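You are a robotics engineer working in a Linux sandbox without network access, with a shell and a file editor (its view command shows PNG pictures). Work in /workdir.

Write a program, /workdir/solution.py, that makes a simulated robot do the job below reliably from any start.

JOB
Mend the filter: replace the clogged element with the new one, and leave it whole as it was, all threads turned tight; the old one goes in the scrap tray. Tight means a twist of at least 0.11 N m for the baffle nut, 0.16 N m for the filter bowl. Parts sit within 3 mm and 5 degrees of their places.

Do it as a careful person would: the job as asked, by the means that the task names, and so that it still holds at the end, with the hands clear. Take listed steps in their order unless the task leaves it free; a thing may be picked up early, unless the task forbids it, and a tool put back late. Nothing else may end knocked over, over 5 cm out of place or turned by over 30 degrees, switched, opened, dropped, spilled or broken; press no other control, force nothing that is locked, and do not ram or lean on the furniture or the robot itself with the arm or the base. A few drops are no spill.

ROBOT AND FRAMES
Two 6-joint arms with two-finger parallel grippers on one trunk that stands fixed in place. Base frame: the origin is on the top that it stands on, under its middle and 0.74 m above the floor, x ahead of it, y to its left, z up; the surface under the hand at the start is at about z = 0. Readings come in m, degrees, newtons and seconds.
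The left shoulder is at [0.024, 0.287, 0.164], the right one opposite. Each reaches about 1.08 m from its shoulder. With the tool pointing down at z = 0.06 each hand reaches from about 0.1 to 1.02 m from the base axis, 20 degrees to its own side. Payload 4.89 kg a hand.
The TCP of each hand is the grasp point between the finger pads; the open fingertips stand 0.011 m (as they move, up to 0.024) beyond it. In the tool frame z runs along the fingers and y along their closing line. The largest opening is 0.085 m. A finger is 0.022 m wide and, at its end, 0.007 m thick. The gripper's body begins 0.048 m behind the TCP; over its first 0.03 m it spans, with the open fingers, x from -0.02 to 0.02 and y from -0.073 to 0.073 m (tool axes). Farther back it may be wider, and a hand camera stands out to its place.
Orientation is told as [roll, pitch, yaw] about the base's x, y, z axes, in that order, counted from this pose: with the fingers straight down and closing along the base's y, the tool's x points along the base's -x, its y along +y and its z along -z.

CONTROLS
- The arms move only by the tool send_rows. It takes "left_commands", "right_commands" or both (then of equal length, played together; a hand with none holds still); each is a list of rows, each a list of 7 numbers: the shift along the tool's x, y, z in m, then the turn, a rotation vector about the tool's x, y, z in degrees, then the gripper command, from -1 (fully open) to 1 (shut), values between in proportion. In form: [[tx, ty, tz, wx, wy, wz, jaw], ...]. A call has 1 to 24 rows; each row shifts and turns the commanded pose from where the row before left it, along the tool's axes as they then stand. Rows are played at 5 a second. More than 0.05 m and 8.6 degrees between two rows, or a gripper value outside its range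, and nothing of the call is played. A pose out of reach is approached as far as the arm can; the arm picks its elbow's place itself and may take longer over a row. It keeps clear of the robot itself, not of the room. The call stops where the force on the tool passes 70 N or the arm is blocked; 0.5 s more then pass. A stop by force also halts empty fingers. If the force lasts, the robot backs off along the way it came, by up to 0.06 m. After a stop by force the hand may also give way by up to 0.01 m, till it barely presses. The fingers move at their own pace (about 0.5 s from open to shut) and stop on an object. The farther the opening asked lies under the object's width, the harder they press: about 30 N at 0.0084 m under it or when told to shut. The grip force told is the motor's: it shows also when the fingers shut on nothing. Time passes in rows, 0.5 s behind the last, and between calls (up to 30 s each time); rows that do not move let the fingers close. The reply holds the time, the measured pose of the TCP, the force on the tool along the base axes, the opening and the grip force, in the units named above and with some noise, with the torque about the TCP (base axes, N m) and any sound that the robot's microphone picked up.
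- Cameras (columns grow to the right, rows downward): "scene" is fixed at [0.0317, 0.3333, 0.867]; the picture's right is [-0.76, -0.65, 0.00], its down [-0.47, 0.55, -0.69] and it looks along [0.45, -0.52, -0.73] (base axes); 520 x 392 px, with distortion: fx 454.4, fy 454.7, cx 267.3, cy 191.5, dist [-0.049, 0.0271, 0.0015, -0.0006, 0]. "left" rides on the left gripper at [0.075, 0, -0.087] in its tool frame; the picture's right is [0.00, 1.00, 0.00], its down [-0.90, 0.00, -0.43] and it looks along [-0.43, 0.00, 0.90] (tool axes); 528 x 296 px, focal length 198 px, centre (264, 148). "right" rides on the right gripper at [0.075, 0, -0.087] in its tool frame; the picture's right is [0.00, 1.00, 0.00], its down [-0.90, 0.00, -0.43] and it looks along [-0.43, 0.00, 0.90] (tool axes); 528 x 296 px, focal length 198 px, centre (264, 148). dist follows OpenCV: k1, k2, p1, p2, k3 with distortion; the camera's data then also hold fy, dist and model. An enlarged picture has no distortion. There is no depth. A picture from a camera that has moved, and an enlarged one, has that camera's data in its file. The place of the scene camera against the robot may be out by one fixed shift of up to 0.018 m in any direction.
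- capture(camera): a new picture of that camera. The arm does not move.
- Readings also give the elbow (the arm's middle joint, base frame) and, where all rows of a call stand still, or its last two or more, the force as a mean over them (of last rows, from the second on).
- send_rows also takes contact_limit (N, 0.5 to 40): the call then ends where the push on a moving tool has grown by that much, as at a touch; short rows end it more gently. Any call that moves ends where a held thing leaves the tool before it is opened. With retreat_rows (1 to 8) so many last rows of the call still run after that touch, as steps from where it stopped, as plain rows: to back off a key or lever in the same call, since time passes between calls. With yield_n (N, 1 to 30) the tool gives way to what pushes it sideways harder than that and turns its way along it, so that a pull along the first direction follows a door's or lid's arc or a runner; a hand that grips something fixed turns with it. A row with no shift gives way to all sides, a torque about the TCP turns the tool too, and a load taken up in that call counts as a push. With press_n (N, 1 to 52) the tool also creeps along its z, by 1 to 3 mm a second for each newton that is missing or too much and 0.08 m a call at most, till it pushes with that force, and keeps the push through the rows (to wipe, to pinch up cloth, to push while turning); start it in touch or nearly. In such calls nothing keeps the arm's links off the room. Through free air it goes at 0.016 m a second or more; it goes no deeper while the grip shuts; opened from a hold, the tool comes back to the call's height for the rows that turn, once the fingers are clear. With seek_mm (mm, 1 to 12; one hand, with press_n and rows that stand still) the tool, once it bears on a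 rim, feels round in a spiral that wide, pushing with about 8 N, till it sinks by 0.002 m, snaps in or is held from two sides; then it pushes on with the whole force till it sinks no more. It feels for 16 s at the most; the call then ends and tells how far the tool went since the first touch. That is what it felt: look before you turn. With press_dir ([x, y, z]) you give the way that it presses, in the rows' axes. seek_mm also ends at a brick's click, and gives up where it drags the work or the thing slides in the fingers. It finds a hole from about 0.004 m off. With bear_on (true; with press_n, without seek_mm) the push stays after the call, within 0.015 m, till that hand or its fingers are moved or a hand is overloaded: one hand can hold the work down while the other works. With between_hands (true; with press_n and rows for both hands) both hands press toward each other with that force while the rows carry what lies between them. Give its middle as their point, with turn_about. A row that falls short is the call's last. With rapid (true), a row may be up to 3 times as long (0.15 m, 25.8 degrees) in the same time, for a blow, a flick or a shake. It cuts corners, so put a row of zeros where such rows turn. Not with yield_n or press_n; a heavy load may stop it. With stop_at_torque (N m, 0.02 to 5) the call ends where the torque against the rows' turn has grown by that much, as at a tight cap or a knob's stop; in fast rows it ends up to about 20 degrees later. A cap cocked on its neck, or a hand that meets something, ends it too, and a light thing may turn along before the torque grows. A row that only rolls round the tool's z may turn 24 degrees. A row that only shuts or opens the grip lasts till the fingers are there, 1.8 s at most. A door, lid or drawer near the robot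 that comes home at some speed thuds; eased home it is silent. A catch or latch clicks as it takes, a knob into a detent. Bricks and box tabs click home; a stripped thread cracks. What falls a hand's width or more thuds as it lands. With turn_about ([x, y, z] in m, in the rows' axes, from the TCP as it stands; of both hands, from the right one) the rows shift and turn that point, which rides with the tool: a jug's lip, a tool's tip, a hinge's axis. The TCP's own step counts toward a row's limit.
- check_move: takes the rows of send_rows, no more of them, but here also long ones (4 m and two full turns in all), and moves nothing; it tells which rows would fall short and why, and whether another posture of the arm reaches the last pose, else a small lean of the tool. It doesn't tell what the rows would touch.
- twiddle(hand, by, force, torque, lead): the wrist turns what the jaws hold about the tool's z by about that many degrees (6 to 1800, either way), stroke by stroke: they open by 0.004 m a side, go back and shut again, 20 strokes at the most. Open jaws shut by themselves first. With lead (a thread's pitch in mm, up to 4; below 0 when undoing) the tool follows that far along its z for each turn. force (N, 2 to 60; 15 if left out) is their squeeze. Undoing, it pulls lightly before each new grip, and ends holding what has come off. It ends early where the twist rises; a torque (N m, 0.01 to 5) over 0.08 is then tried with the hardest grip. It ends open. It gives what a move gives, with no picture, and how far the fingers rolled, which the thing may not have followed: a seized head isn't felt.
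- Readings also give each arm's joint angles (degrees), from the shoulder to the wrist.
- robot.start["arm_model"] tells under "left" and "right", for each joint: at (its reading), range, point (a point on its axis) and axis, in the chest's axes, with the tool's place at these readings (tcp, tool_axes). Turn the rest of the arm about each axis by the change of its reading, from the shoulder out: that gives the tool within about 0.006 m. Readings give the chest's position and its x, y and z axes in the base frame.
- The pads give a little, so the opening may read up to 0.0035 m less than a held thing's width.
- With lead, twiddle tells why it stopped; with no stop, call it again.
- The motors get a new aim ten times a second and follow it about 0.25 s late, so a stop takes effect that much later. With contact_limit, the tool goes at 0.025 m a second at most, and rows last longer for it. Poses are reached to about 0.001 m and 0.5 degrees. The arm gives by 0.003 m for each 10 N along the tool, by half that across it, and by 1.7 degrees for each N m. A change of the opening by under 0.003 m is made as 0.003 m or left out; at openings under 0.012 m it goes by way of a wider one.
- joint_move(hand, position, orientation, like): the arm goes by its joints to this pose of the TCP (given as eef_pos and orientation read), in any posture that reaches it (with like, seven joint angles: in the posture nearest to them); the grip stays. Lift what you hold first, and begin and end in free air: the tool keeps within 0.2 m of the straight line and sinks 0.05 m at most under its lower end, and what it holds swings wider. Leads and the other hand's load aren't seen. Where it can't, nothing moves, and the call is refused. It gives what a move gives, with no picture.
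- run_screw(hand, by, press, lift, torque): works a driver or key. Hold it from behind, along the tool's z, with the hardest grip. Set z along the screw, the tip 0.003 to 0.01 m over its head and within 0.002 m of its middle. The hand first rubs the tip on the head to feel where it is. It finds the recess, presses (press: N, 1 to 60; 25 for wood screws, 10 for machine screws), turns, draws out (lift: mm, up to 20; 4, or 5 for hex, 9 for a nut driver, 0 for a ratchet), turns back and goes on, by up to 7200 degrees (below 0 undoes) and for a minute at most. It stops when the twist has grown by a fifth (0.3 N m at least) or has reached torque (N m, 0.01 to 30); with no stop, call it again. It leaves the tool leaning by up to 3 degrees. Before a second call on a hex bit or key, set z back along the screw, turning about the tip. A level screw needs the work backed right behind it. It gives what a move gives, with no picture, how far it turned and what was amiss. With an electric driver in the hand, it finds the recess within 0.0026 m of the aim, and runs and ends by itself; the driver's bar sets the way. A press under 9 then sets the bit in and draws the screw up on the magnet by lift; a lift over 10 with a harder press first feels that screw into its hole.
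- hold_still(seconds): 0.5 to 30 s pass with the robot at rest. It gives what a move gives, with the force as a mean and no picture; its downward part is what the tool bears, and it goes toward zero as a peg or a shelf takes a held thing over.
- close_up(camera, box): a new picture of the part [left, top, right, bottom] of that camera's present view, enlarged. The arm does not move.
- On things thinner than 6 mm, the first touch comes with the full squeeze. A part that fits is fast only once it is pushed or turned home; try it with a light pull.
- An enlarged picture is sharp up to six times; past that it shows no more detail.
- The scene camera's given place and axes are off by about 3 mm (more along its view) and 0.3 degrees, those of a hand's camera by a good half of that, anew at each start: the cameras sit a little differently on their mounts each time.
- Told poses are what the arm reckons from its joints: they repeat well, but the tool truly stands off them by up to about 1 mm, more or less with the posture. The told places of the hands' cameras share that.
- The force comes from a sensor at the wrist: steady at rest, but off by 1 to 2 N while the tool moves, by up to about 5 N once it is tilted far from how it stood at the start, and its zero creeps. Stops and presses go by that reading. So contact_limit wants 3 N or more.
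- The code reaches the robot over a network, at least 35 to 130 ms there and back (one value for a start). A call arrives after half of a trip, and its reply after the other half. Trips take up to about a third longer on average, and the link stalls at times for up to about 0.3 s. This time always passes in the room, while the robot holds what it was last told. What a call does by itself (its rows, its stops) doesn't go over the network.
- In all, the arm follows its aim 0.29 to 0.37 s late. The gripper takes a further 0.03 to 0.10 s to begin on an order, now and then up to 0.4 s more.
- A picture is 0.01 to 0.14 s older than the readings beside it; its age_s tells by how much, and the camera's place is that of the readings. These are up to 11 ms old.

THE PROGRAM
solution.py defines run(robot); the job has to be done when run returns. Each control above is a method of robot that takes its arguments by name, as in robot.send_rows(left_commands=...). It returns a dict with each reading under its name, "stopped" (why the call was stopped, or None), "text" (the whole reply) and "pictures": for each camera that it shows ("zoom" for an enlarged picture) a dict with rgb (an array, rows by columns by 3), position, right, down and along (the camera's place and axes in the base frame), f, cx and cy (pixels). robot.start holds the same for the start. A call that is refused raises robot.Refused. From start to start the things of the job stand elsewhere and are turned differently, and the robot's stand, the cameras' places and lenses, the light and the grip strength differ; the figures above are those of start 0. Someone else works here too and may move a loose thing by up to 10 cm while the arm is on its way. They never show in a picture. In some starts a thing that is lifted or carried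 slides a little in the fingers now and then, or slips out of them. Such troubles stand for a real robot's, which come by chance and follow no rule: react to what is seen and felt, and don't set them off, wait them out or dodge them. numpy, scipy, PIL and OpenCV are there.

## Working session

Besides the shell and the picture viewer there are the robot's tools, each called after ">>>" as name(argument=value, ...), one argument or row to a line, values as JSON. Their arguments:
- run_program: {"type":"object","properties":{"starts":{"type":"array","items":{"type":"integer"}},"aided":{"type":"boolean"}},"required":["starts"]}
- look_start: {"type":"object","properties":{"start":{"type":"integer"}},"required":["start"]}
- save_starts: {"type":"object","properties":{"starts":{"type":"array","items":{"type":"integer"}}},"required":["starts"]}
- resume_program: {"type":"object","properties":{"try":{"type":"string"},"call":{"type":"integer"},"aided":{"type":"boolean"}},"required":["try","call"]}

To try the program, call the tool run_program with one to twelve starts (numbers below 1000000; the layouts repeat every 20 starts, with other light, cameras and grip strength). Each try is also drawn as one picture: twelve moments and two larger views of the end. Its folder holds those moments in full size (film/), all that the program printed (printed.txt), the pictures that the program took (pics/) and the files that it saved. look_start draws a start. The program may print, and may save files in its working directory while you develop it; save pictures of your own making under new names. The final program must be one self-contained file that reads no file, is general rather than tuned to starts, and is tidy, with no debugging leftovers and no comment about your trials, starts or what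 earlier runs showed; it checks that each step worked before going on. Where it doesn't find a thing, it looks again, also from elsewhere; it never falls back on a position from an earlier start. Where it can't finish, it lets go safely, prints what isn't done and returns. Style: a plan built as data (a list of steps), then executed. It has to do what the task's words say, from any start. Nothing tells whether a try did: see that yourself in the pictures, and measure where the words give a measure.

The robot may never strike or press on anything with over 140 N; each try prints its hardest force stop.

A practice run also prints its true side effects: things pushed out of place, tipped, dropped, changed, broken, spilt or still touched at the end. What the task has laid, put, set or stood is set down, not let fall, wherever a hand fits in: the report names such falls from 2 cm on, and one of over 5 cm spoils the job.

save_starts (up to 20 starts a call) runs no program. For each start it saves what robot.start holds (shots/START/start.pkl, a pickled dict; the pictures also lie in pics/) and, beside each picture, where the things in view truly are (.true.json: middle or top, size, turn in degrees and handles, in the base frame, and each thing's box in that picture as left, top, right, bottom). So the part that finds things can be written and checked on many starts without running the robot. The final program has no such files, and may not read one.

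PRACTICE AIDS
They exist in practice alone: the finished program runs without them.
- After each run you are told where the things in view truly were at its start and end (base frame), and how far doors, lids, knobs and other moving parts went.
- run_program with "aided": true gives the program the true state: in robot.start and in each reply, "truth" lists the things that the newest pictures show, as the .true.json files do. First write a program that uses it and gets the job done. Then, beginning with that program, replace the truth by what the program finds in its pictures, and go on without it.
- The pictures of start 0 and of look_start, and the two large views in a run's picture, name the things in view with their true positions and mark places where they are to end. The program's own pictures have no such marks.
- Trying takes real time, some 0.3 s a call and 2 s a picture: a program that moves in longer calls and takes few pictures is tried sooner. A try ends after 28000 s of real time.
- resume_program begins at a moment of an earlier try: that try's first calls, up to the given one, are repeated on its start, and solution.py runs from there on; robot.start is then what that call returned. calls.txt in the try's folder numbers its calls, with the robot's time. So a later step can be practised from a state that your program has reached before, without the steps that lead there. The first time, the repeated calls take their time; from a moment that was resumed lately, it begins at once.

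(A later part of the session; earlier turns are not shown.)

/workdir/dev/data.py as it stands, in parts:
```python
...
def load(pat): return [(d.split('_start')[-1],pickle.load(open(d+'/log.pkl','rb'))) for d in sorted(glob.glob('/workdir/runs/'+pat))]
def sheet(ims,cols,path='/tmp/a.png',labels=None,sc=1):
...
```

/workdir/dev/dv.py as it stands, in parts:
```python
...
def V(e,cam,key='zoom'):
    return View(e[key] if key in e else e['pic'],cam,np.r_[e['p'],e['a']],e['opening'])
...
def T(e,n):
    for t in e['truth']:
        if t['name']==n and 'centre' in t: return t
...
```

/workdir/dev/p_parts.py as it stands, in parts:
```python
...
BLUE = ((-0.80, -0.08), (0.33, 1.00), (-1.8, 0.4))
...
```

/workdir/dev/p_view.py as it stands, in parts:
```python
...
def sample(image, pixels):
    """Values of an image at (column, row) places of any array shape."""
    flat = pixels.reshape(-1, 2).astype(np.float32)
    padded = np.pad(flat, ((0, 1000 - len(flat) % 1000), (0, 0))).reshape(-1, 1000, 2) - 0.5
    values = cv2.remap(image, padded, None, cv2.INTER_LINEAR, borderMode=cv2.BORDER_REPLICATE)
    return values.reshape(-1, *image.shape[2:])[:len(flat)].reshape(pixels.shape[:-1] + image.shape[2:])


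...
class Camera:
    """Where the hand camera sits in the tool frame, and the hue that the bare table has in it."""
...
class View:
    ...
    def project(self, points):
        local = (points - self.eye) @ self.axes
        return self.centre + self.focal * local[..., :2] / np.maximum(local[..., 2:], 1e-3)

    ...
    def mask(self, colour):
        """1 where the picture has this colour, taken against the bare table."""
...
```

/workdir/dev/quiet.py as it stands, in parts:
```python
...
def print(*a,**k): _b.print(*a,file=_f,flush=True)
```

```bash
cd /workdir && cut -c1-230 runs/020_start54/printed.txt | sed 's/the force on the tool changed.*got//' | head -24
```

```text
start None [0.2977, -0.0004, 0.0856] [-0.1, -0.2, -0.1] [0.7, 1.0, 1.4] 0.0566 [] ['pictures', 'stopped', 't', 'text', 'truth']
[('bowl guard', [0.298, 0.0, 0.066], -90.0, 0)]
up None [0.2977, -0.0001, 0.0932] [-0.1, -0.2, -0.1] [0.0, 0.8, 0.3] 0.0566 [] ['pictures', 'stopped', 't', 'text', 'truth']
turn None [0.2978, -0.0001, 0.0932] [-0.2, -0.2, -25.1] [0.6, 0.9, 0.7] 0.0566 [] ['pictures', 'stopped', 't', 'text', 'truth']
[('bowl guard', [0.298, 0.0, 0.074], -115.0, 0)]
down stopped in row 5 (right hand):  [0.2981, -0.0002, 0.0856] [-0.1, -0.2, -25.1] [0.7, 0.9, 2.5] 0
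[('bowl guard', [0.298, 0.0, 0.066], -115.0, 0)]
press5 None [0.2981, -0.0002, 0.0855] [-0.1, -0.2, -25.1] [0.4, 0.3, 4.4] 0.0566 [] ['pictures', 'stopped', 't', 'text', 'truth']
[('bowl guard', [0.298, 0.0, 0.066], -115.0, 0)]
press8 None [0.2983, -0.0001, 0.0855] [-0.1, -0.2, -25.1] [0.1, -0.1, 7.1] 0.0566 [] ['pictures', 'stopped', 't', 'text', 'truth']
[('bowl guard', [0.298, 0.0, 0.066], -115.0, 0)]
press12 None [0.2986, 0.0003, 0.0855] [-0.1, -0.2, -25.1] [-0.7, -0.5, 9.8] 0.0566 [] ['pictures', 'stopped', 't', 'text', 'truth']
[('bowl guard', [0.298, 0.0, 0.066], -115.0, 0)]
press16 None [0.2986, 0.0001, 0.0854] [0.0, -0.2, -25.1] [-0.8, 0.6, 14.2] 0.0566 [] ['pictures', 'stopped', 't', 'text', 'truth']
[('bowl guard', [0.298, 0.0, 0.066], -115.0, 0)]
press20 None [0.2987, -0.0001, 0.0854] [0.0, -0.2, -25.1] [-1.3, 0.1, 19.2] 0.0566 [] ['pictures', 'stopped', 't', 'text', 'truth']
[('bowl guard', [0.299, 0.0, 0.066], -115.0, 0)]
press25 None [0.2989, 0.0002, 0.081] [0.1, -0.3, -25.1] [-1.3, -0.1, 18.7] 0.0566 [] ['pictures', 'stopped', 't', 'text', 'truth']
[('bowl guard', [0.299, 0.0, 0.066], -115.0, 0)]
pull stopped in row 2 (right hand):  [0.2987, 0.0002, 0.0812] [0.1, -0.3, -25.1] [0.1, 1.0, 2.2] 0.0
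[('bowl guard', [0.298, 0.0, 0.066], -115.0, 0)]
pull None [0.2984, -0.0006, 0.0868] [0.1, -0.3, -25.1] [0.4, 0.4, 0.4] 0.0566 [] ['pictures', 'stopped', 't', 'text', 'truth']
[('bowl guard', [0.298, -0.001, 0.072], -115.0, 0)]
pull None [0.2984, -0.0006, 0.0932] [0.1, -0.3, -25.1] [0.4, 0.3, 0.4] 0.0566 [] ['pictures', 'stopped', 't', 'text', 'truth']
```

```bash
cd /workdir && cat > solution.py <<'E'
import numpy as np
def show(tag,r):
    print(tag, (r['stopped'] or '')[:20], r['right_eef_pos'], r['right_orientation'], r['right_force'], r['right_opening'], r['right_grasp_force'], r.get('heard'))
def tr(robot):
    r=robot.close_up(camera='right',box=[132,74,396,222])
    print([(t['name'],t['centre'],t['yaw'],t['tilt']) for t in r.get('truth',[]) if 'guard' in t['name']])
def run(robot):
    s=lambda rows,**k: robot.send_rows(right_commands=rows,**k)
    J=1-2*0.052/0.085
    def push():
        show('open',s([[0,0,0,0,0,0,-0.8]]))
        show('up',s([[0,0,-0.0125,0,0,0,-0.8]]*4)); 
        show('narrow',s([[0,0,0,0,0,0,J]]*2)); tr(robot)
        show('down',s([[0,0,0.003,0,0,0,J]]*12,contact_limit=5))
        for n in (15,20,23,26,30,35,45):
            r=s([[0,0,0,0,0,0,J]]*5,press_n=n); show(f'press{n}',r)
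            if r.get('heard'): break
        tr(robot)
        show('up',s([[0,0,-0.01,0,0,0,J]]))
    show('up',s([[0,0,-0.004,0,0,0,1]]*2))
    show('turn',s([[0,0,0,0,0,5,1]]*5))
    r=s([[0,0,0.003,0,0,0,1]]*5,contact_limit=4); show('down',r); z=r['right_eef_pos'][2]
    push()
    r=s([[0,0,0,0,0,0,-0.8]]); dz=r['right_eef_pos'][2]-z
    show('down',s([[0,0,dz/4,0,0,0,-0.8]]*4))
    show('shut',s([[0,0,0,0,0,0,1]]))
    show('pull',s([[0,0,-0.001,0,0,0,1]]*6,contact_limit=4)); tr(robot)
    show('pull',s([[0,0,-0.001,0,0,0,1]]*6,contact_limit=8)); tr(robot)
    show('pull',s([[0,0,-0.001,0,0,0,1]]*6,contact_limit=15)); tr(robot)
    show('turnback',s([[0,0,0,0,0,-5,1]]*4)); tr(robot)
    show('down',s([[0,0,0.003,0,0,0,1]]*8,contact_limit=4)); tr(robot)
    push()
    show('up',s([[0,0,-0.02,0,0,0,-1]]*4)); tr(robot)
E
```

```text
(no output)
```

>>> resume_program(
  try="019_start54",
  call=485,
  aided=true,
)

```text
start 54: the program ran to its end; ended at 1044 s after 40 calls; force stops 0; side effects: none; picture: runs/021_start54/film.png
truly, at the start (base frame, m): new element middle [0.235, -0.14, 0.018], turned -164.0 degrees; filter bowl middle [0.298, 0.0, 0.081], turned -90.0 degrees; bowl guard middle [0.298, 0.0, 0.065], turned -90.0 degrees; scrap tray top [0.188, 0.131, 0.004], turned -129.0 degrees; filter leaflet middle [0.525, 0.113, 0.133], turned -75.0 degrees; pallet leaflet middle [0.577, -0.45, 0.133], turned -90.0 degrees
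truly, at the end (base frame, m): filter bowl middle [0.298, 0.0, 0.081], turned -80.0 degrees; bowl guard middle [0.298, 0.001, 0.065], turned -110.0 degrees; clogged element middle [0.191, 0.13, 0.022], turned -120.0 degrees; scrap tray top [0.188, 0.131, 0.004], turned -129.0 degrees; scrap tray middle [0.188, 0.131, 0.015], turned -129.0 degrees; filter leaflet middle [0.525, 0.113, 0.133], turned -75.0 degrees; pallet plate middle [0.268, -0.25, 0.022], turned -86.0 degrees; pallet foot middle [0.198, -0.41, 0.021], turned -90.0 degrees
-115.0, 0)]
down stopped in row 9 (ri [0.2985, 0.0, 0.1159] [-0.1, -0.2, -24.8] [0.9, 1.0, 2.4] 0.0524 0.3 None
press15  [0.2986, -0.0003, 0.1125] [0.2, 0.2, -24.8] [-0.7, -1.5, 11.5] 0.0555 16.4 snap
[('bowl guard', [0.298, 0.0, 0.065], -115.0, 0)]
up stopped in row 1 (ri [0.2985, -0.0003, 0.1171] [0.1, 0.2, -24.9] [0.3, 0.4, 1.4] 0.0521 0.0 None
down  [0.2986, -0.0003, 0.0855] [0.1, 0.2, -24.9] [0.8, 0.2, 1.9] 0.0768 0.0 None
shut  [0.2986, -0.0004, 0.0858] [0.1, 0.2, -24.9] [0.5, 0.3, 1.9] 0.0566 29.4 None
pull stopped in row 4 (ri [0.2986, -0.0004, 0.0858] [0.1, 0.2, -24.9] [0.5, 0.1, 1.5] 0.0566 29.3 None
[('bowl guard', [0.298, 0.0, 0.065], -115.0, 0)]
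pull stopped in row 5 (ri [0.2986, -0.0004, 0.0858] [0.1, 0.2, -24.9] [0.2, -0.3, 1.7] 0.0566 28.8 None
[('bowl guard', [0.298, 0.0, 0.065], -115.0, 0)]
pull stopped in row 6 (ri [0.2986, -0.0004, 0.0858] [0.1, 0.2, -24.9] [0.3, -0.1, 1.6] 0.0566 29.4 None
[('bowl guard', [0.298, 0.0, 0.065], -115.0, 0)]
turnback  [0.2985, 0.0, 0.086] [0.1, 0.1, -5.6] [0.3, 1.1, 1.9] 0.0551 24.2 None
[('bowl guard', [0.298, 0.0, 0.065], -111.0, 0)]
down stopped in row 2 (ri [0.2985, 0.0, 0.086] [0.1, 0.1, -5.0] [0.7, 1.4, 1.8] 0.0551 24.1 None
[('bowl guard', [0.298, 0.0, 0.065], -110.0, 0)]
open  [0.2985, 0.0, 0.0859] [0.1, 0.1, -5.0] [0.5, 0.9, 1.5] 0.0764 0.0 None
up  [0.298, -0.0002, 0.1357] [0.1, 0.1, -5.0] [0.7, 0.7, 1.3] 0.0764 0.1 None
narrow  [0.2981, -0.0001, 0.1357] [0.1, 0.1, -5.0] [0.7, 0.7, 1.4] 0.0524 0.1 None
[('bowl guard', [0.298, 0.0, 0.065], -110.0, 0)]
down stopped in row 10 (r [0.2984, -0.0001, 0.1136] [0.1, 0.1, -5.1] [1.1, 1.0, 2.5] 0.0528 1.0 None
press15  [0.2986, -0.0002, 0.1128] [0.0, 0.0, -5.1] [-1.9, -2.1, 15.0] 0.054 17.9 None
press20  [0.2986, -0.0002, 0.1128] [0.0, 0.0, -5.1] [-2.7, -3.1, 20.2] 0.054 17.8 None
press23  [0.2985, -0.0002, 0.1128] [0.0, 0.0, -5.1] [-3.1, -3.3, 22.9] 0.054 17.9 None
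press26  [0.2985, -0.0001, 0.1128] [0.0, 0.0, -5.1] [-3.7, -3.9, 25.6] 0.054 17.6 None
press30  [0.299, -0.0002, 0.1072] [0.1, 0.0, -5.0] [0.0, 0.1, 15.3] 0.0551 19.4 None
press35  [0.2989, -0.0003, 0.09] [-0.2, -0.1, -4.9] [0.9, -2.0, 11.7] 0.0551 17.4 None
press45  [0.299, 0.0, 0.0767] [-0.2, -0.2, -5.0] [-4.4, -7.6, 38.2] 0.0551 17.6 None
[('bowl guard', [0.298, 0.0, 0.065], -110.0, 0)]
up  [0.2989, 0.0005, 0.0769] [0.3, 0.0, -5.0] [1.0, 0.2, 11.9] 0.0551 17.1 pop
up  [0.2985, -0.0007, 0.1527] [0.3, 0.0, -5.0] [0.7, 0.6, 1.1] 0.0851 0.1 snap
[('bowl guard', [0.298, 0.001, 0.065], -110.0, 0)]
```

```bash
cd /workdir && cut -c1-200 runs/021_start54/printed.txt
```

```text
up  [0.2978, -0.0002, 0.0932] [-0.1, -0.2, -0.1] [0.6, 0.9, 0.5] 0.0566 29.3 None
turn  [0.2979, -0.0002, 0.0932] [-0.2, -0.2, -24.8] [0.5, 0.5, 0.6] 0.0566 29.6 None
down stopped in row 5 (ri [0.2979, -0.0001, 0.0856] [-0.1, -0.2, -24.8] [0.6, 1.0, 2.2] 0.0566 29.2 None
open  [0.2979, -0.0001, 0.0855] [-0.1, -0.2, -24.8] [0.5, 0.8, 1.6] 0.0771 0.1 None
up  [0.2979, -0.0005, 0.1354] [-0.1, -0.2, -24.8] [0.4, 0.8, 1.4] 0.0771 0.1 None
narrow  [0.2979, -0.0004, 0.1353] [-0.1, -0.2, -24.8] [0.5, 0.7, 1.2] 0.0521 0.0 None
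[('bowl guard', [0.298, 0.0, 0.066], -115.0, 0)]
down stopped in row 9 (ri [0.2985, 0.0, 0.1159] [-0.1, -0.2, -24.8] [0.9, 1.0, 2.4] 0.0524 0.3 None
press15  [0.2986, -0.0003, 0.1125] [0.2, 0.2, -24.8] [-0.7, -1.5, 11.5] 0.0555 16.4 snap
[('bowl guard', [0.298, 0.0, 0.065], -115.0, 0)]
up stopped in row 1 (ri [0.2985, -0.0003, 0.1171] [0.1, 0.2, -24.9] [0.3, 0.4, 1.4] 0.0521 0.0 None
down  [0.2986, -0.0003, 0.0855] [0.1, 0.2, -24.9] [0.8, 0.2, 1.9] 0.0768 0.0 None
shut  [0.2986, -0.0004, 0.0858] [0.1, 0.2, -24.9] [0.5, 0.3, 1.9] 0.0566 29.4 None
pull stopped in row 4 (ri [0.2986, -0.0004, 0.0858] [0.1, 0.2, -24.9] [0.5, 0.1, 1.5] 0.0566 29.3 None
[('bowl guard', [0.298, 0.0, 0.065], -115.0, 0)]
pull stopped in row 5 (ri [0.2986, -0.0004, 0.0858] [0.1, 0.2, -24.9] [0.2, -0.3, 1.7] 0.0566 28.8 None
[('bowl guard', [0.298, 0.0, 0.065], -115.0, 0)]
pull stopped in row 6 (ri [0.2986, -0.0004, 0.0858] [0.1, 0.2, -24.9] [0.3, -0.1, 1.6] 0.0566 29.4 None
[('bowl guard', [0.298, 0.0, 0.065], -115.0, 0)]
turnback  [0.2985, 0.0, 0.086] [0.1, 0.1, -5.6] [0.3, 1.1, 1.9] 0.0551 24.2 None
[('bowl guard', [0.298, 0.0, 0.065], -111.0, 0)]
down stopped in row 2 (ri [0.2985, 0.0, 0.086] [0.1, 0.1, -5.0] [0.7, 1.4, 1.8] 0.0551 24.1 None
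[('bowl guard', [0.298, 0.0, 0.065], -110.0, 0)]
open  [0.2985, 0.0, 0.0859] [0.1, 0.1, -5.0] [0.5, 0.9, 1.5] 0.0764 0.0 None
up  [0.298, -0.0002, 0.1357] [0.1, 0.1, -5.0] [0.7, 0.7, 1.3] 0.0764 0.1 None
narrow  [0.2981, -0.0001, 0.1357] [0.1, 0.1, -5.0] [0.7, 0.7, 1.4] 0.0524 0.1 None
[('bowl guard', [0.298, 0.0, 0.065], -110.0, 0)]
down stopped in row 10 (r [0.2984, -0.0001, 0.1136] [0.1, 0.1, -5.1] [1.1, 1.0, 2.5] 0.0528 1.0 None
press15  [0.2986, -0.0002, 0.1128] [0.0, 0.0, -5.1] [-1.9, -2.1, 15.0] 0.054 17.9 None
press20  [0.2986, -0.0002, 0.1128] [0.0, 0.0, -5.1] [-2.7, -3.1, 20.2] 0.054 17.8 None
press23  [0.2985, -0.0002, 0.1128] [0.0, 0.0, -5.1] [-3.1, -3.3, 22.9] 0.054 17.9 None
press26  [0.2985, -0.0001, 0.1128] [0.0, 0.0, -5.1] [-3.7, -3.9, 25.6] 0.054 17.6 None
press30  [0.299, -0.0002, 0.1072] [0.1, 0.0, -5.0] [0.0, 0.1, 15.3] 0.0551 19.4 None
press35  [0.2989, -0.0003, 0.09] [-0.2, -0.1, -4.9] [0.9, -2.0, 11.7] 0.0551 17.4 None
press45  [0.299, 0.0, 0.0767] [-0.2, -0.2, -5.0] [-4.4, -7.6, 38.2] 0.0551 17.6 None
[('bowl guard', [0.298, 0.0, 0.065], -110.0, 0)]
up  [0.2989, 0.0005, 0.0769] [0.3, 0.0, -5.0] [1.0, 0.2, 11.9] 0.0551 17.1 pop
up  [0.2985, -0.0007, 0.1527] [0.3, 0.0, -5.0] [0.7, 0.6, 1.1] 0.0851 0.1 snap
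[('bowl guard', [0.298, 0.001, 0.065], -110.0, 0)]
```

```bash
cd /workdir && cat > solution.py <<'E'
import numpy as np
def show(tag,r):
    print(tag, (r['stopped'] or '')[:20], r['right_eef_pos'], r['right_force'], r['right_opening'], r['right_grasp_force'], r.get('heard'), r['t'])
def tr(robot):
    r=robot.close_up(camera='right',box=[132,74,396,222])
    print([(t['name'],t['centre'],t['yaw'],t['tilt']) for t in r.get('truth',[]) if 'guard' in t['name']])
def run(robot):
    s=lambda rows,**k: robot.send_rows(right_commands=rows,**k)
    def push(w,forces):
        J=1-2*w/0.085
        s([[0,0,0,0,0,0,-0.8]])
        s([[0,0,-0.0125,0,0,0,-0.8]]*4) 
        show('narrow',s([[0,0,0,0,0,0,J]]*2))
        show('down',s([[0,0,0.003,0,0,0,J]]*12,contact_limit=5))
        for n in forces:
            r=s([[0,0,0,0,0,0,J]]*5,press_n=n); show(f'press{n}',r)
        show('up',s([[0,0,-0.01,0,0,0,J]]))
    def pop():
        r=s([[0,0,0,0,0,0,-0.8]]); dz=r['right_eef_pos'][2]-0.0845
        s([[0,0,dz/4,0,0,0,-0.8]]*4)
        s([[0,0,0,0,0,0,1]])
        show('pull',s([[0,0,-0.002,0,0,0,1]]*6,contact_limit=25)); tr(robot)
        show('down',s([[0,0,0.003,0,0,0,1]]*8,contact_limit=4)); tr(robot)
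    push(0.0498,(6,9,12,14,16,18,20,23,26,30,35,42))
    pop()
    push(0.0508,(30,30))
    pop()
    push(0.0498,(35,35))
    show('up',s([[0,0,-0.02,0,0,0,-1]]*4)); tr(robot)
E
```

```text
(no output)
```

>>> resume_program(
  try="019_start54",
  call=485,
  aided=true,
)

```text
start 54: the program ran to its end; ended at 1066 s after 47 calls; force stops 0; side effects: none; picture: runs/022_start54/film.png
truly, at the start (base frame, m): new element middle [0.235, -0.14, 0.018], turned -164.0 degrees; filter bowl middle [0.298, 0.0, 0.081], turned -90.0 degrees; bowl guard middle [0.298, 0.0, 0.065], turned -90.0 degrees; scrap tray top [0.188, 0.131, 0.004], turned -129.0 degrees; filter leaflet middle [0.525, 0.113, 0.133], turned -75.0 degrees; pallet leaflet middle [0.577, -0.45, 0.133], turned -90.0 degrees
truly, at the end (base frame, m): filter bowl middle [0.298, 0.0, 0.081], turned -80.0 degrees; bowl guard middle [0.298, 0.0, 0.065], turned -90.0 degrees; clogged element middle [0.191, 0.13, 0.022], turned -120.0 degrees; scrap tray top [0.188, 0.131, 0.004], turned -129.0 degrees; scrap tray middle [0.188, 0.131, 0.015], turned -129.0 degrees; filter leaflet middle [0.525, 0.113, 0.133], turned -75.0 degrees; pallet plate middle [0.268, -0.25, 0.022], turned -86.0 degrees
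down stopped in row 9 (ri [0.298, -0.0001, 0.1163] [0.6, 0.3, 2.5] 0.0502 0.3 None 1000.2
press6  [0.2981, -0.0, 0.1162] [0.3, -0.1, 4.6] 0.0502 0.4 None 1001.9
press9  [0.2984, 0.0002, 0.116] [0.0, -0.1, 8.7] 0.0505 1.3 None 1003.6
press12  [0.2991, -0.0001, 0.1164] [-0.6, -1.5, 15.8] 0.0483 22.5 None 1006.0
press14 stopped in row 5 (ri [0.2973, -0.0001, 0.1113] [0.3, 3.2, 2.6] 0.0566 17.9 snap 1007.9
press16 stopped in row 4 (ri [0.2977, -0.0, 0.1155] [0.9, 1.8, 2.5] 0.0483 9.2 None 1009.1
press18  [0.2977, -0.0, 0.1155] [-2.3, -2.0, 17.4] 0.0483 9.7 None 1010.9
press20  [0.2977, -0.0, 0.1155] [-3.0, -2.5, 20.1] 0.0483 9.4 None 1012.6
press23  [0.2977, -0.0, 0.1155] [-3.4, -3.2, 22.8] 0.0483 9.8 None 1014.3
press26  [0.2977, -0.0, 0.1154] [-3.9, -3.9, 25.5] 0.0483 9.9 None 1016.0
press30  [0.2977, 0.0001, 0.1153] [-5.0, -4.4, 30.1] 0.0483 10.5 None 1017.8
press35  [0.2977, 0.0004, 0.1152] [-6.0, -4.7, 35.1] 0.049 11.9 None 1019.5
press42  [0.2975, 0.0004, 0.1147] [-5.7, -3.7, 42.4] 0.0498 14.0 None 1021.2
up  [0.2976, -0.0001, 0.1153] [-2.0, -2.8, 18.0] 0.0483 9.6 None 1022.2
pull  [0.2979, 0.0, 0.091] [0.7, 0.5, 1.0] 0.0574 0.5 pop 1028.9
[('bowl guard', [0.298, 0.0, 0.066], -90.0, 0)]
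down stopped in row 2 (ri [0.298, 0.0001, 0.0911] [1.1, 0.9, 1.9] 0.0566 29.7 None 1030.1
[('bowl guard', [0.298, 0.0, 0.066], -90.0, 0)]
narrow  [0.298, -0.0001, 0.1405] [0.0, 0.6, 1.2] 0.0513 0.0 None 1034.2
down stopped in row 10 (r [0.2979, 0.0, 0.116] [0.9, 0.8, 2.7] 0.0513 0.0 None 1036.9
press30  [0.2976, -0.0001, 0.1032] [0.6, 1.5, 1.5] 0.0566 23.2 snap 1039.2
press30  [0.2988, -0.0001, 0.0945] [0.5, -4.2, 17.0] 0.0566 23.3 None 1040.9
up  [0.2988, -0.0001, 0.0945] [6.2, 3.6, 0.0] 0.0566 23.0 None 1041.9
pull  [0.2982, 0.0001, 0.0998] [0.6, 0.7, 0.6] 0.0566 30.1 pop 1048.7
[('bowl guard', [0.298, 0.0, 0.077], -90.0, 0)]
down stopped in row 6 (ri [0.2983, -0.0, 0.089] [0.9, 0.6, 2.4] 0.0566 29.7 None 1050.6
[('bowl guard', [0.298, 0.0, 0.066], -90.0, 0)]
narrow  [0.2982, 0.0002, 0.1391] [0.2, 0.4, 1.4] 0.0502 0.0 None 1055.1
down stopped in row 10 (r [0.2977, -0.0006, 0.1164] [0.3, 0.8, 2.9] 0.0502 0.4 None 1057.6
press35  [0.298, 0.0006, 0.1152] [-5.0, -3.5, 35.6] 0.049 11.8 snap 1060.1
press35  [0.2982, 0.0007, 0.1112] [-1.8, -1.2, 21.2] 0.0616 6.8 None 1062.4
up stopped in row 1 (ri [0.2983, -0.0002, 0.1154] [1.3, 1.1, 2.4] 0.0483 9.5 None 1064.1
up  [0.2981, -0.0003, 0.1955] [0.1, 0.1, 1.2] 0.0847 0.0 None 1065.7
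[('bowl guard', [0.298, 0.0, 0.065], -90.0, 0)]
```

```bash
cd /workdir && head -18 runs/022_start54/printed.txt | cut -c1-200
```

```text
narrow  [0.2977, -0.0004, 0.1353] [0.6, 0.5, 1.5] 0.0502 0.0 None 997.8
down stopped in row 9 (ri [0.298, -0.0001, 0.1163] [0.6, 0.3, 2.5] 0.0502 0.3 None 1000.2
press6  [0.2981, -0.0, 0.1162] [0.3, -0.1, 4.6] 0.0502 0.4 None 1001.9
press9  [0.2984, 0.0002, 0.116] [0.0, -0.1, 8.7] 0.0505 1.3 None 1003.6
press12  [0.2991, -0.0001, 0.1164] [-0.6, -1.5, 15.8] 0.0483 22.5 None 1006.0
press14 stopped in row 5 (ri [0.2973, -0.0001, 0.1113] [0.3, 3.2, 2.6] 0.0566 17.9 snap 1007.9
press16 stopped in row 4 (ri [0.2977, -0.0, 0.1155] [0.9, 1.8, 2.5] 0.0483 9.2 None 1009.1
press18  [0.2977, -0.0, 0.1155] [-2.3, -2.0, 17.4] 0.0483 9.7 None 1010.9
press20  [0.2977, -0.0, 0.1155] [-3.0, -2.5, 20.1] 0.0483 9.4 None 1012.6
press23  [0.2977, -0.0, 0.1155] [-3.4, -3.2, 22.8] 0.0483 9.8 None 1014.3
press26  [0.2977, -0.0, 0.1154] [-3.9, -3.9, 25.5] 0.0483 9.9 None 1016.0
press30  [0.2977, 0.0001, 0.1153] [-5.0, -4.4, 30.1] 0.0483 10.5 None 1017.8
press35  [0.2977, 0.0004, 0.1152] [-6.0, -4.7, 35.1] 0.049 11.9 None 1019.5
press42  [0.2975, 0.0004, 0.1147] [-5.7, -3.7, 42.4] 0.0498 14.0 None 1021.2
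up  [0.2976, -0.0001, 0.1153] [-2.0, -2.8, 18.0] 0.0483 9.6 None 1022.2
pull  [0.2979, 0.0, 0.091] [0.7, 0.5, 1.0] 0.0574 0.5 pop 1028.9
[('bowl guard', [0.298, 0.0, 0.066], -90.0, 0)]
down stopped in row 2 (ri [0.298, 0.0001, 0.0911] [1.1, 0.9, 1.9] 0.0566 29.7 None 1030.1
```

```bash
cd /workdir && cat > solution.py <<'E'
import numpy as np
def show(tag,r):
    print(tag, (r['stopped'] or '')[:17], r['right_eef_pos'], r['right_force'], r['right_opening'], r['right_grasp_force'], r.get('heard'))
    return r
def tr(robot):
    r=robot.close_up(camera='right',box=[132,74,396,222])
    print([(t['centre'],t['yaw'],t['tilt']) for t in r.get('truth',[]) if 'guard' in t['name']])
def run(robot):
    s=lambda rows,**k: robot.send_rows(right_commands=rows,**k)
    def goto(x,y,z,J):
        r=s([[0,0,0,0,0,0,J]]); d=np.array([x,y,z])-r['right_eef_pos']
        s([[-d[0]/4,d[1]/4,-d[2]/4,0,0,0,J]]*4)
    def push(w,shut,depth,dx=0,dy=0,slow=False):
        print('--',w,shut,depth,dx,dy)
        J=1-2*w/0.085
        goto(0.298+dx,dy,0.13,-0.8)
        s([[0,0,0,0,0,0,J]]*2)
        show('down',s([[0,0,0.003,0,0,0,J]]*12,contact_limit=4))
        if shut: J=1; show('shut',s([[0,0,0,0,0,0,J]]))
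        if slow:
            for k in range(int(depth*1000)): 
                r=show('step',s([[0,0,0.001,0,0,0,J]]))
        else: show('push',s([[0,0,depth/5,0,0,0,J]]*5))
        show('back',s([[0,0,-depth/2,0,0,0,J]]*2))
        show('open',s([[0,0,0,0,0,0,-0.8]]))
    def pop(slow=False):
        goto(0.298,0,0.0845,-0.8)
        s([[0,0,0,0,0,0,1]])
        if slow:
            for k in range(9): show('pullstep',s([[0,0,-0.001,0,0,0,1]]))
        else: show('pull',s([[0,0,-0.002,0,0,0,1]]*6,contact_limit=25))
        s([[0,0,0.003,0,0,0,1]]*8,contact_limit=4); tr(robot)
    push(0.0498,0,0.012,slow=True); pop(True)
    push(0.0498,1,0.016,slow=True); pop()
    push(0.0498,0,0.011); pop()
    push(0.0498,0,0.011,0.0007,0.0007); pop()
    push(0.0498,0,0.011,-0.0007,-0.001); pop()
    push(0.0498,1,0.016,-0.0007,-0.001); pop()
    push(0.0488,0,0.012,0,0.001); pop()
    push(0.0508,0,0.011,0,0.001)
    show('up',s([[0,0,-0.02,0,0,0,-1]]*4)); tr(robot)
E
```

```text
(no output)
```

>>> resume_program(
  try="019_start54",
  call=485,
  aided=true,
)

```text
start 54: the program ran to its end; ended at 1170 s after 136 calls; force stops 0; side effects: none; picture: runs/023_start54/film.png
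truly, at the start (base frame, m): new element middle [0.235, -0.14, 0.018], turned -164.0 degrees; filter bowl middle [0.298, 0.0, 0.081], turned -90.0 degrees; bowl guard middle [0.298, 0.0, 0.065], turned -90.0 degrees; scrap tray top [0.188, 0.131, 0.004], turned -129.0 degrees; filter leaflet middle [0.525, 0.113, 0.133], turned -75.0 degrees; pallet leaflet middle [0.577, -0.45, 0.133], turned -90.0 degrees
truly, at the end (base frame, m): filter bowl middle [0.298, 0.0, 0.081], turned -80.0 degrees; bowl guard middle [0.298, 0.0, 0.065], turned -89.0 degrees; clogged element middle [0.191, 0.13, 0.022], turned -120.0 degrees; scrap tray top [0.188, 0.131, 0.004], turned -129.0 degrees; scrap tray middle [0.188, 0.131, 0.015], turned -129.0 degrees; filter leaflet middle [0.525, 0.113, 0.133], turned -75.0 degrees; pallet plate middle [0.268, -0.25, 0.022], turned -86.0 degrees
 0.0, 0.066], -90.0, 0)]
-- 0.0498 0 0.011 0 0
down stopped in row 7  [0.2981, 0.0003, 0.1162] [0.4, 0.4, 2.7] 0.0502 0.3 None
push  [0.2985, -0.0, 0.1153] [-4.4, -4.3, 28.2] 0.0483 10.4 snap
back  [0.2985, -0.0001, 0.1155] [1.0, 1.0, 0.3] 0.0483 9.9 None
open  [0.2984, -0.0001, 0.1162] [0.7, 0.7, 1.9] 0.0768 0.0 None
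pull  [0.2976, 0.0001, 0.0966] [0.6, 0.5, 0.8] 0.0566 29.3 pop
[([0.298, 0.0, 0.066], -89.0, 0)]
-- 0.0498 0 0.011 0.0007 0.0007
down stopped in row 7  [0.298, 0.0009, 0.1164] [0.6, 0.5, 2.4] 0.0505 0.4 None
push  [0.2987, 0.0004, 0.1152] [-4.7, -5.2, 26.9] 0.049 11.0 snap
back  [0.2983, 0.0014, 0.1165] [0.6, 0.7, 1.9] 0.0513 0.0 None
open  [0.2983, 0.0014, 0.1165] [0.5, 0.5, 2.0] 0.0771 0.1 None
pull  [0.2978, -0.0002, 0.0962] [0.6, 0.3, 0.7] 0.0566 29.1 pop
[([0.298, 0.0, 0.066], -89.0, 0)]
-- 0.0498 0 0.011 -0.0007 -0.001
down stopped in row 7  [0.2973, -0.0011, 0.1161] [0.2, 0.5, 2.7] 0.0502 0.2 None
push  [0.2983, -0.0, 0.1151] [-2.9, -0.5, 25.9] 0.049 6.3 snap
back  [0.2983, -0.0002, 0.1156] [2.0, 3.4, -0.7] 0.0479 3.6 None
open  [0.2984, -0.0001, 0.1156] [0.3, 0.4, 1.7] 0.0771 0.1 None
pull  [0.2969, -0.0012, 0.0969] [1.2, 0.7, 0.7] 0.0566 29.9 pop
[([0.298, -0.001, 0.066], -89.0, 0)]
-- 0.0498 1 0.016 -0.0007 -0.001
down stopped in row 5  [0.2977, -0.0012, 0.1223] [0.6, 1.5, 1.0] 0.0502 0.1 None
shut  [0.2976, -0.0002, 0.1229] [0.9, 4.6, 1.5] 0.0479 29.5 None
push  [0.2977, -0.0001, 0.1226] [-6.6, -3.4, 40.7] 0.0479 29.3 None
back  [0.2977, -0.0002, 0.1226] [1.2, 4.8, 1.6] 0.0479 29.4 None
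open  [0.2971, -0.0011, 0.1227] [0.7, 0.8, 1.6] 0.0771 0.1 None
pull  [0.2983, -0.0006, 0.0965] [0.7, 0.6, 0.3] 0.0566 30.1 None
[([0.298, 0.0, 0.066], -89.0, 0)]
-- 0.0488 0 0.012 0 0.001
down stopped in row 4  [0.2981, 0.0006, 0.1235] [0.4, 0.6, 1.4] 0.049 0.0 None
push  [0.2978, 0.0009, 0.1148] [0.7, -0.8, 9.9] 0.0528 2.7 None
back  [0.2976, 0.001, 0.1235] [0.3, 0.1, 2.5] 0.049 0.3 None
open  [0.2976, 0.001, 0.1234] [0.7, 0.6, 1.9] 0.0768 0.0 None
pull  [0.2982, -0.0003, 0.0967] [0.8, 1.2, 0.7] 0.0566 29.4 None
[([0.298, 0.0, 0.066], -89.0, 0)]
-- 0.0508 0 0.011 0 0.001
down stopped in row 7  [0.298, 0.0013, 0.1161] [0.6, 1.0, 3.3] 0.0513 0.5 None
push  [0.2984, 0.0012, 0.1133] [-2.6, -0.6, 25.1] 0.0543 12.7 snap
back stopped in row 2  [0.2975, 0.0014, 0.1153] [0.2, 0.6, 1.5] 0.0509 0.5 None
open  [0.2976, 0.0014, 0.1154] [0.4, 0.9, 1.7] 0.0768 0.0 None
up  [0.2976, 0.0011, 0.195] [0.3, 0.5, 1.5] 0.0847 0.0 None
[([0.298, 0.0, 0.065], -89.0, 0)]
```

```bash
cd /workdir && head -72 runs/023_start54/printed.txt | cut -c1-200
```

```text
-- 0.0498 0 0.012 0 0
down stopped in row 7  [0.2981, 0.0004, 0.1163] [0.5, 0.5, 2.6] 0.0502 0.3 None
step  [0.2982, 0.0004, 0.1162] [0.6, 0.3, 4.1] 0.0502 0.1 None
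step  [0.2983, 0.0005, 0.1161] [-0.1, 0.0, 6.6] 0.0505 0.4 None
step  [0.2985, 0.0007, 0.116] [-0.2, -0.4, 9.0] 0.0505 0.9 None
step  [0.2984, 0.0004, 0.1159] [0.2, 0.5, 11.6] 0.0509 1.6 None
step  [0.2988, 0.0008, 0.1151] [-0.8, 0.7, 12.4] 0.0498 4.1 snap
step  [0.2988, 0.0007, 0.115] [-0.5, 1.4, 14.4] 0.0498 4.0 None
step  [0.2988, 0.0007, 0.115] [-1.0, 1.2, 16.7] 0.0498 4.3 None
step  [0.2988, 0.0007, 0.1149] [-1.2, 0.3, 19.5] 0.0498 4.2 None
step  [0.2989, 0.0009, 0.1148] [-3.3, -1.4, 22.9] 0.0502 5.6 None
step  [0.2991, 0.0008, 0.1148] [-3.3, -1.2, 23.2] 0.0502 5.7 None
step  [0.2992, 0.0006, 0.1149] [-3.2, -1.5, 26.8] 0.049 7.0 None
step  [0.2992, 0.0007, 0.1148] [-1.1, -2.3, 28.8] 0.0498 7.9 None
back  [0.2991, 0.0001, 0.1154] [3.6, -0.7, 0.0] 0.0479 3.6 None
open  [0.2983, 0.0002, 0.1165] [0.7, 0.4, 0.9] 0.0768 0.0 None
pullstep  [0.2978, -0.0002, 0.0849] [0.9, 1.0, 1.9] 0.0566 29.7 None
pullstep  [0.2978, -0.0002, 0.085] [1.2, 1.3, -1.1] 0.0566 29.2 None
pullstep  [0.2978, -0.0002, 0.085] [1.2, 1.4, -4.4] 0.0566 28.9 None
pullstep  [0.2978, -0.0002, 0.085] [1.4, 1.5, -7.5] 0.0566 29.3 None
pullstep  [0.2978, -0.0002, 0.085] [1.7, 1.8, -10.9] 0.0566 29.2 None
pullstep  [0.2978, -0.0002, 0.085] [1.7, 2.0, -14.6] 0.0566 29.7 None
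pullstep  [0.2978, -0.0002, 0.085] [1.9, 1.8, -17.7] 0.0566 29.4 None
pullstep  [0.2981, 0.0002, 0.0923] [0.3, 0.5, 0.7] 0.0566 29.9 pop
pullstep  [0.2981, -0.0004, 0.0929] [0.4, 0.2, 1.0] 0.0566 29.2 None
[([0.298, 0.0, 0.066], -90.0, 0)]
-- 0.0498 1 0.016 0 0
down stopped in row 7  [0.2975, -0.0002, 0.1163] [0.2, 0.8, 2.3] 0.0502 0.4 None
shut  [0.2976, -0.0002, 0.1167] [0.5, 0.9, 1.5] 0.0479 29.4 None
step  [0.2976, -0.0002, 0.1167] [0.0, 0.7, 4.2] 0.0479 29.2 None
step  [0.2976, -0.0002, 0.1167] [-0.6, 0.0, 6.6] 0.0479 29.1 None
step  [0.2976, -0.0002, 0.1167] [-1.1, -0.6, 9.2] 0.0479 29.2 None
step  [0.2977, -0.0001, 0.1167] [-1.6, -1.1, 11.8] 0.0479 28.9 None
step  [0.2977, -0.0001, 0.1167] [-2.2, -1.8, 14.6] 0.0479 29.5 None
step  [0.2977, -0.0001, 0.1167] [-2.7, -2.2, 17.0] 0.0479 28.7 None
step  [0.2977, -0.0001, 0.1167] [-3.2, -2.8, 19.7] 0.0479 28.7 None
step  [0.2977, -0.0001, 0.1167] [-3.7, -3.2, 21.9] 0.0479 28.8 None
step  [0.2977, -0.0001, 0.1167] [-4.1, -3.9, 24.7] 0.0479 29.3 None
step  [0.2977, -0.0001, 0.1167] [-4.6, -4.3, 27.5] 0.0479 29.3 None
step  [0.2977, -0.0001, 0.1166] [-5.2, -4.9, 29.8] 0.0479 29.1 None
step  [0.2976, -0.0001, 0.1166] [-5.7, -5.2, 32.4] 0.0479 29.1 None
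step  [0.2977, -0.0001, 0.1165] [-6.1, -5.7, 34.9] 0.0479 29.3 None
step  [0.2977, -0.0001, 0.1165] [-6.5, -6.0, 37.5] 0.0479 29.3 None
step  [0.2977, -0.0001, 0.1164] [-7.0, -6.5, 39.9] 0.0479 28.6 None
step  [0.2977, -0.0001, 0.1164] [-7.5, -7.1, 42.4] 0.0479 29.5 None
back  [0.2977, -0.0002, 0.1164] [0.2, 0.9, 2.2] 0.0479 29.5 None
open  [0.2977, -0.0002, 0.1163] [0.5, 0.7, 1.7] 0.0764 0.1 None
pull  [0.2984, 0.0007, 0.0965] [0.2, 0.6, 0.7] 0.0566 29.6 None
[([0.298, 0.0, 0.066], -90.0, 0)]
-- 0.0498 0 0.011 0 0
down stopped in row 7  [0.2981, 0.0003, 0.1162] [0.4, 0.4, 2.7] 0.0502 0.3 None
push  [0.2985, -0.0, 0.1153] [-4.4, -4.3, 28.2] 0.0483 10.4 snap
back  [0.2985, -0.0001, 0.1155] [1.0, 1.0, 0.3] 0.0483 9.9 None
open  [0.2984, -0.0001, 0.1162] [0.7, 0.7, 1.9] 0.0768 0.0 None
pull  [0.2976, 0.0001, 0.0966] [0.6, 0.5, 0.8] 0.0566 29.3 pop
[([0.298, 0.0, 0.066], -89.0, 0)]
-- 0.0498 0 0.011 0.0007 0.0007
down stopped in row 7  [0.298, 0.0009, 0.1164] [0.6, 0.5, 2.4] 0.0505 0.4 None
push  [0.2987, 0.0004, 0.1152] [-4.7, -5.2, 26.9] 0.049 11.0 snap
back  [0.2983, 0.0014, 0.1165] [0.6, 0.7, 1.9] 0.0513 0.0 None
open  [0.2983, 0.0014, 0.1165] [0.5, 0.5, 2.0] 0.0771 0.1 None
pull  [0.2978, -0.0002, 0.0962] [0.6, 0.3, 0.7] 0.0566 29.1 pop
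[([0.298, 0.0, 0.066], -89.0, 0)]
-- 0.0498 0 0.011 -0.0007 -0.001
down stopped in row 7  [0.2973, -0.0011, 0.1161] [0.2, 0.5, 2.7] 0.0502 0.2 None
push  [0.2983, -0.0, 0.1151] [-2.9, -0.5, 25.9] 0.049 6.3 snap
back  [0.2983, -0.0002, 0.1156] [2.0, 3.4, -0.7] 0.0479 3.6 None
open  [0.2984, -0.0001, 0.1156] [0.3, 0.4, 1.7] 0.0771 0.1 None
pull  [0.2969, -0.0012, 0.0969] [1.2, 0.7, 0.7] 0.0566 29.9 pop
[([0.298, -0.001, 0.066], -89.0, 0)]
-- 0.0498 1 0.016 -0.0007 -0.001
down stopped in row 5  [0.2977, -0.0012, 0.1223] [0.6, 1.5, 1.0] 0.0502 0.1 None
```

```bash
cd /workdir/dev && cat dv.py | head -50; cat data.py | head -30
```

```text
import pickle,glob,sys,time
for _f in ('p_geom.py','p_parts.py','p_view.py','p_table.py'): exec(open('/workdir/dev/'+_f).read())
np.set_printoptions(legacy="1.25", suppress=True, linewidth=200, precision=4)
from data import sheet
def logs(pat):
    for d in sorted(glob.glob('/workdir/runs/'+pat)): yield d.split('_start')[-1],pickle.load(open(d+'/log.pkl','rb'))
def M0():
    c,n=np.cos(np.radians(25.5)),np.sin(np.radians(25.5))
    return Camera(np.array([0.075,0,-0.087]),np.array([[0,1,0],[-c,0,-n],[-n,0,c]]).T)
def V(e,cam,key='zoom'):
    return View(e[key] if key in e else e['pic'],cam,np.r_[e['p'],e['a']],e['opening'])
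def hue(cam,views):
    pts=grid(np.arange(0.12,0.35,0.005),np.arange(-0.25,0.25,0.005),[0.0]).reshape(-1,3)
    cam.table_hue=np.median(np.vstack([sample(v.tones,v.project(pts[v.shows(pts)])) for v in views]),axis=0)[:2]
def T(e,n):
    for t in e['truth']:
        if t['name']==n and 'centre' in t: return t
def over(view,items,sc=2):
    im=cv2.resize(view.rgb.astype(np.uint8),None,fx=sc,fy=sc,interpolation=cv2.INTER_CUBIC)
    for part,m,a in items:
        P,M=view.edge_points(part,m,a)
        for u,v in view.project(P): cv2.circle(im,(int(round(u*sc-.5)),int(round(v*sc-.5))),1,(0,255,0),-1)
    return im
NM={'filter bowl':'bowl','baffle nut':'nut','new element':'new element','clogged element':'old element','bowl guard':'guard'}
PT=make_parts(); FL=Part('filter',FILTER,BLUE,0.036)
def calib(log):
    cam=M0(); vs=[V(e,cam) for e in log[:5]]; hue(cam,vs)
    cv=[V(e_,cam) for e_ in log[5:9]]; K=np.array(T(log[5],'bowl guard')['centre'])
    m=at_height(K,0.0805)
    for reach in (0.006,0.002): m,a,q=fit(FL,m,UP,cv,[.003,.003,0,0,0],reach=reach,camera=cam)
    return cam,m
def ticks(r,s): return np.arange(-r,r+1e-9,s)
import pickle,glob,numpy as np,cv2
def load(pat): return [(d.split('_start')[-1],pickle.load(open(d+'/log.pkl','rb'))) for d in sorted(glob.glob('/workdir/runs/'+pat))]
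def sheet(ims,cols,path='/tmp/a.png',labels=None,sc=1):
    ims=[cv2.resize(np.ascontiguousarray(i),None,fx=sc,fy=sc,interpolation=cv2.INTER_AREA if sc<1 else cv2.INTER_CUBIC) for i in ims]
    h=max(i.shape[0] for i in ims); w=max(i.shape[1] for i in ims)
    W=np.zeros((h*((len(ims)+cols-1)//cols),w*cols,3),np.uint8)
    for k,i in enumerate(ims):
        if i.ndim==2: i=np.dstack([i]*3)
        W[k//cols*h:k//cols*h+i.shape[0],k%cols*w:k%cols*w+i.shape[1]]=i
        if labels: cv2.putText(W,str(labels[k]),(k%cols*w+3,k//cols*h+13),0,0.45,(255,255,0),1)
    cv2.imwrite(path,W[...,::-1])
```

```bash
cd /workdir/dev && cat > t1.py <<'E'
from dv import *
L=pickle.load(open('/workdir/runs/019_start54/log.pkl','rb'))
es=[e for e in L if round(e['t']) in (41,46,99,980,997,1004)]
sheet([e['zoom']['rgb'] for e in es],2,labels=[round(e['t']) for e in es])
E
python t1.py
```

```text
(no output)
```

View /tmp/a.png

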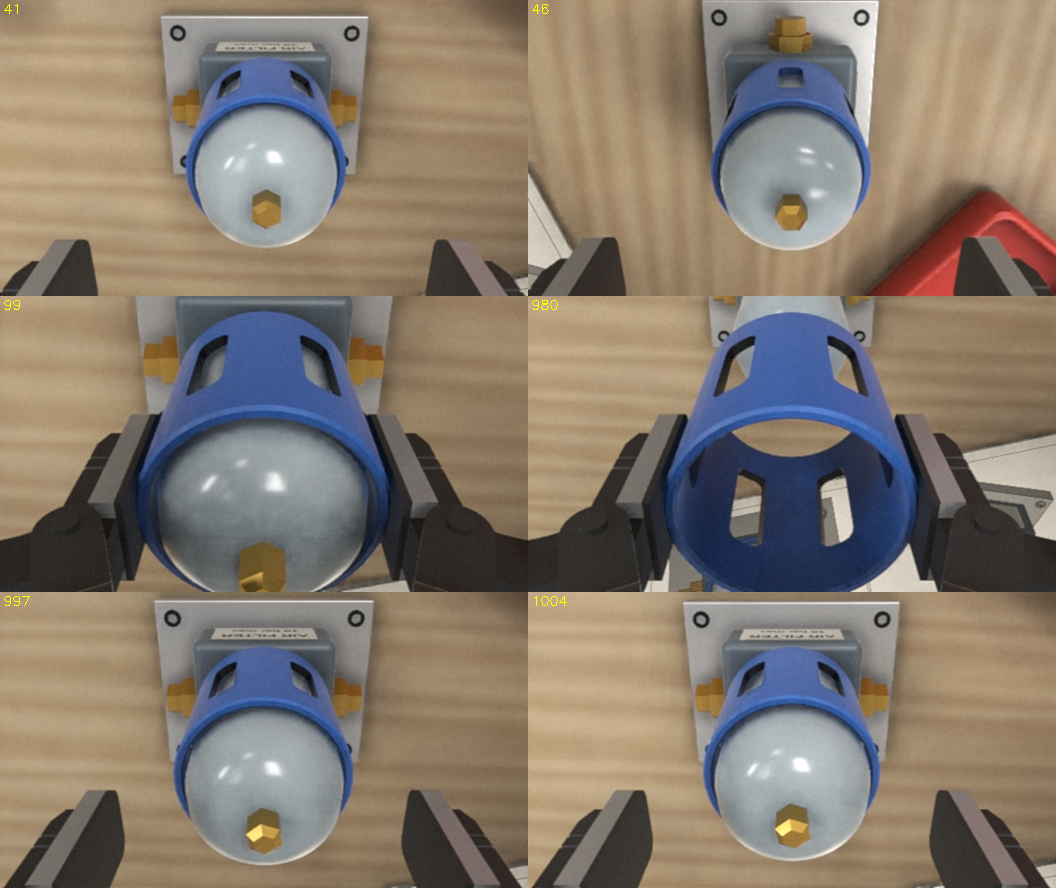

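```bash
cd /workdir/dev && cat > t1.py <<'E'
from dv import *
L=pickle.load(open('/workdir/runs/019_start54/log.pkl','rb'))
def CAM(e):
    c=Camera(e['cam'][0],e['cam'][1]); c.table_hue=e['cam'][2]; return c
ims=[]
for e in L:
    if round(e['t']) in (46,99,112,952,973,980,997):
        v=V(e,CAM(e)); m=np.array(T(e,'bowl guard')['centre'])
        th=np.radians(np.arange(-90,90,0.5))+np.radians(180+e['a'][2]); z=np.arange(0.031,-0.031,-0.00025)
        P=np.stack([0.0285*np.cos(th)+0*z[:,None],0.0285*np.sin(th)+0*z[:,None],z[:,None]+0*th],-1)+m
        ims.append(sample(v.rgb,v.project(P)).astype(np.uint8))
        if round(e['t'])==980: ims.append((sample(v.mask(BLUE),v.project(P))*255).astype(np.uint8))
sheet(ims,4,sc=0.8)
E
python t1.py
```

```text
(no output)
```

View /tmp/a.png

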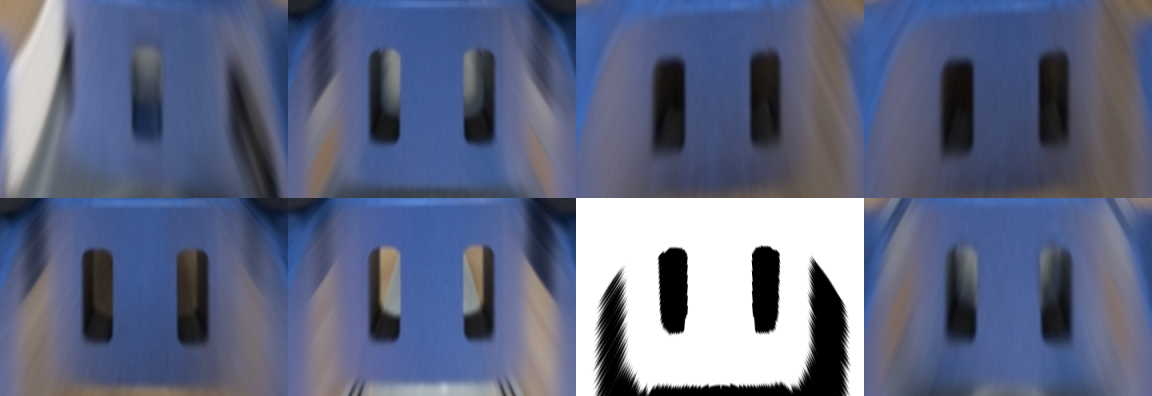

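```bash
cd /workdir/dev && grep noreach ../runs/019_start54/trace.txt | cut -c1-200; cat > t1.py <<'E'
from dv import *
import matplotlib; matplotlib.use('Agg'); import matplotlib.pyplot as plt
D=pickle.load(open('/workdir/runs/019_start54/table.pkl','rb'))
plt.figure(figsize=(11,6)); plt.imshow(D['h'][::-1,::-1],extent=[0.6,-0.6,0,0.62],vmax=0.28); plt.colorbar(); t=D['tray']; plt.plot(t[:,1],t[:,0],'r'); plt.savefig('/tmp/a.png',dpi=90)
E
python t1.py
```

```text
 475.5    noreach# 1 right hand would fall short: row 9, 10, 11 (row 9: the arm would meet the other arm; short by 0.106 m and 0.0 degrees; no clear posture reaches the la
 475.5    noreach# 11 right hand would fall short: row 10, 11, 12 (row 10: the arm would meet the other arm; short by 0.111 m and 0.0 degrees; no clear posture reaches the 
 475.5    noreach# 21 right hand would fall short: row 11, 12, 13 (row 11: the arm would meet the other arm; short by 0.113 m and 0.0 degrees; no clear posture reaches the 
 475.5    noreach# 31 right hand would fall short: row 8, 9, 10 (row 8: joint 3 at its end (1 is at the shoulder); short by 0.121 m and 0.0 degrees; no clear posture reache
 475.5    noreach# 41 right hand would fall short: row 10, 11, 12 (row 10: the arm would meet the other arm; short by 0.166 m and 0.0 degrees; no clear posture reaches the 
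 475.5    noreach# 51 right hand would fall short: row 4, 5, 6, 7, 8 (row 4: the arm would meet the other arm; short by 0.111 m and 0.0 degrees; no clear posture reaches th
 475.5    noreach# 61 right hand would fall short: row 11, 12, 13, 14 (row 11: joint 6 at its end (1 is at the shoulder); short by 0.069 m and 1.0 degrees; no clear posture
 475.5    noreach# 71 right hand would fall short: row 7, 8, 9 (row 7: joint 3 at its end (1 is at the shoulder); short by 0.137 m and 0.0 degrees; no clear posture reaches
 475.5    noreach# 81 right hand would fall short: row 6, 7, 8 (row 6: joint 3 at its end (1 is at the shoulder); short by 0.137 m and 0.0 degrees; no clear posture reaches
 475.5    noreach# 91 right hand would fall short: row 4, 5, 6, 7, 8, 9, 10, 11, 12, 13, 14, 15 (row 4: joint 3 at its end (1 is at the shoulder); short by 0.123 m and 0.0 Traceback (most recent call last):
  File "/workdir/dev/t1.py", line 2, in <module>
    import matplotlib; matplotlib.use('Agg'); import matplotlib.pyplot as plt
    ^^^^^^^^^^^^^^^^^
ModuleNotFoundError: No module named 'matplotlib'
```

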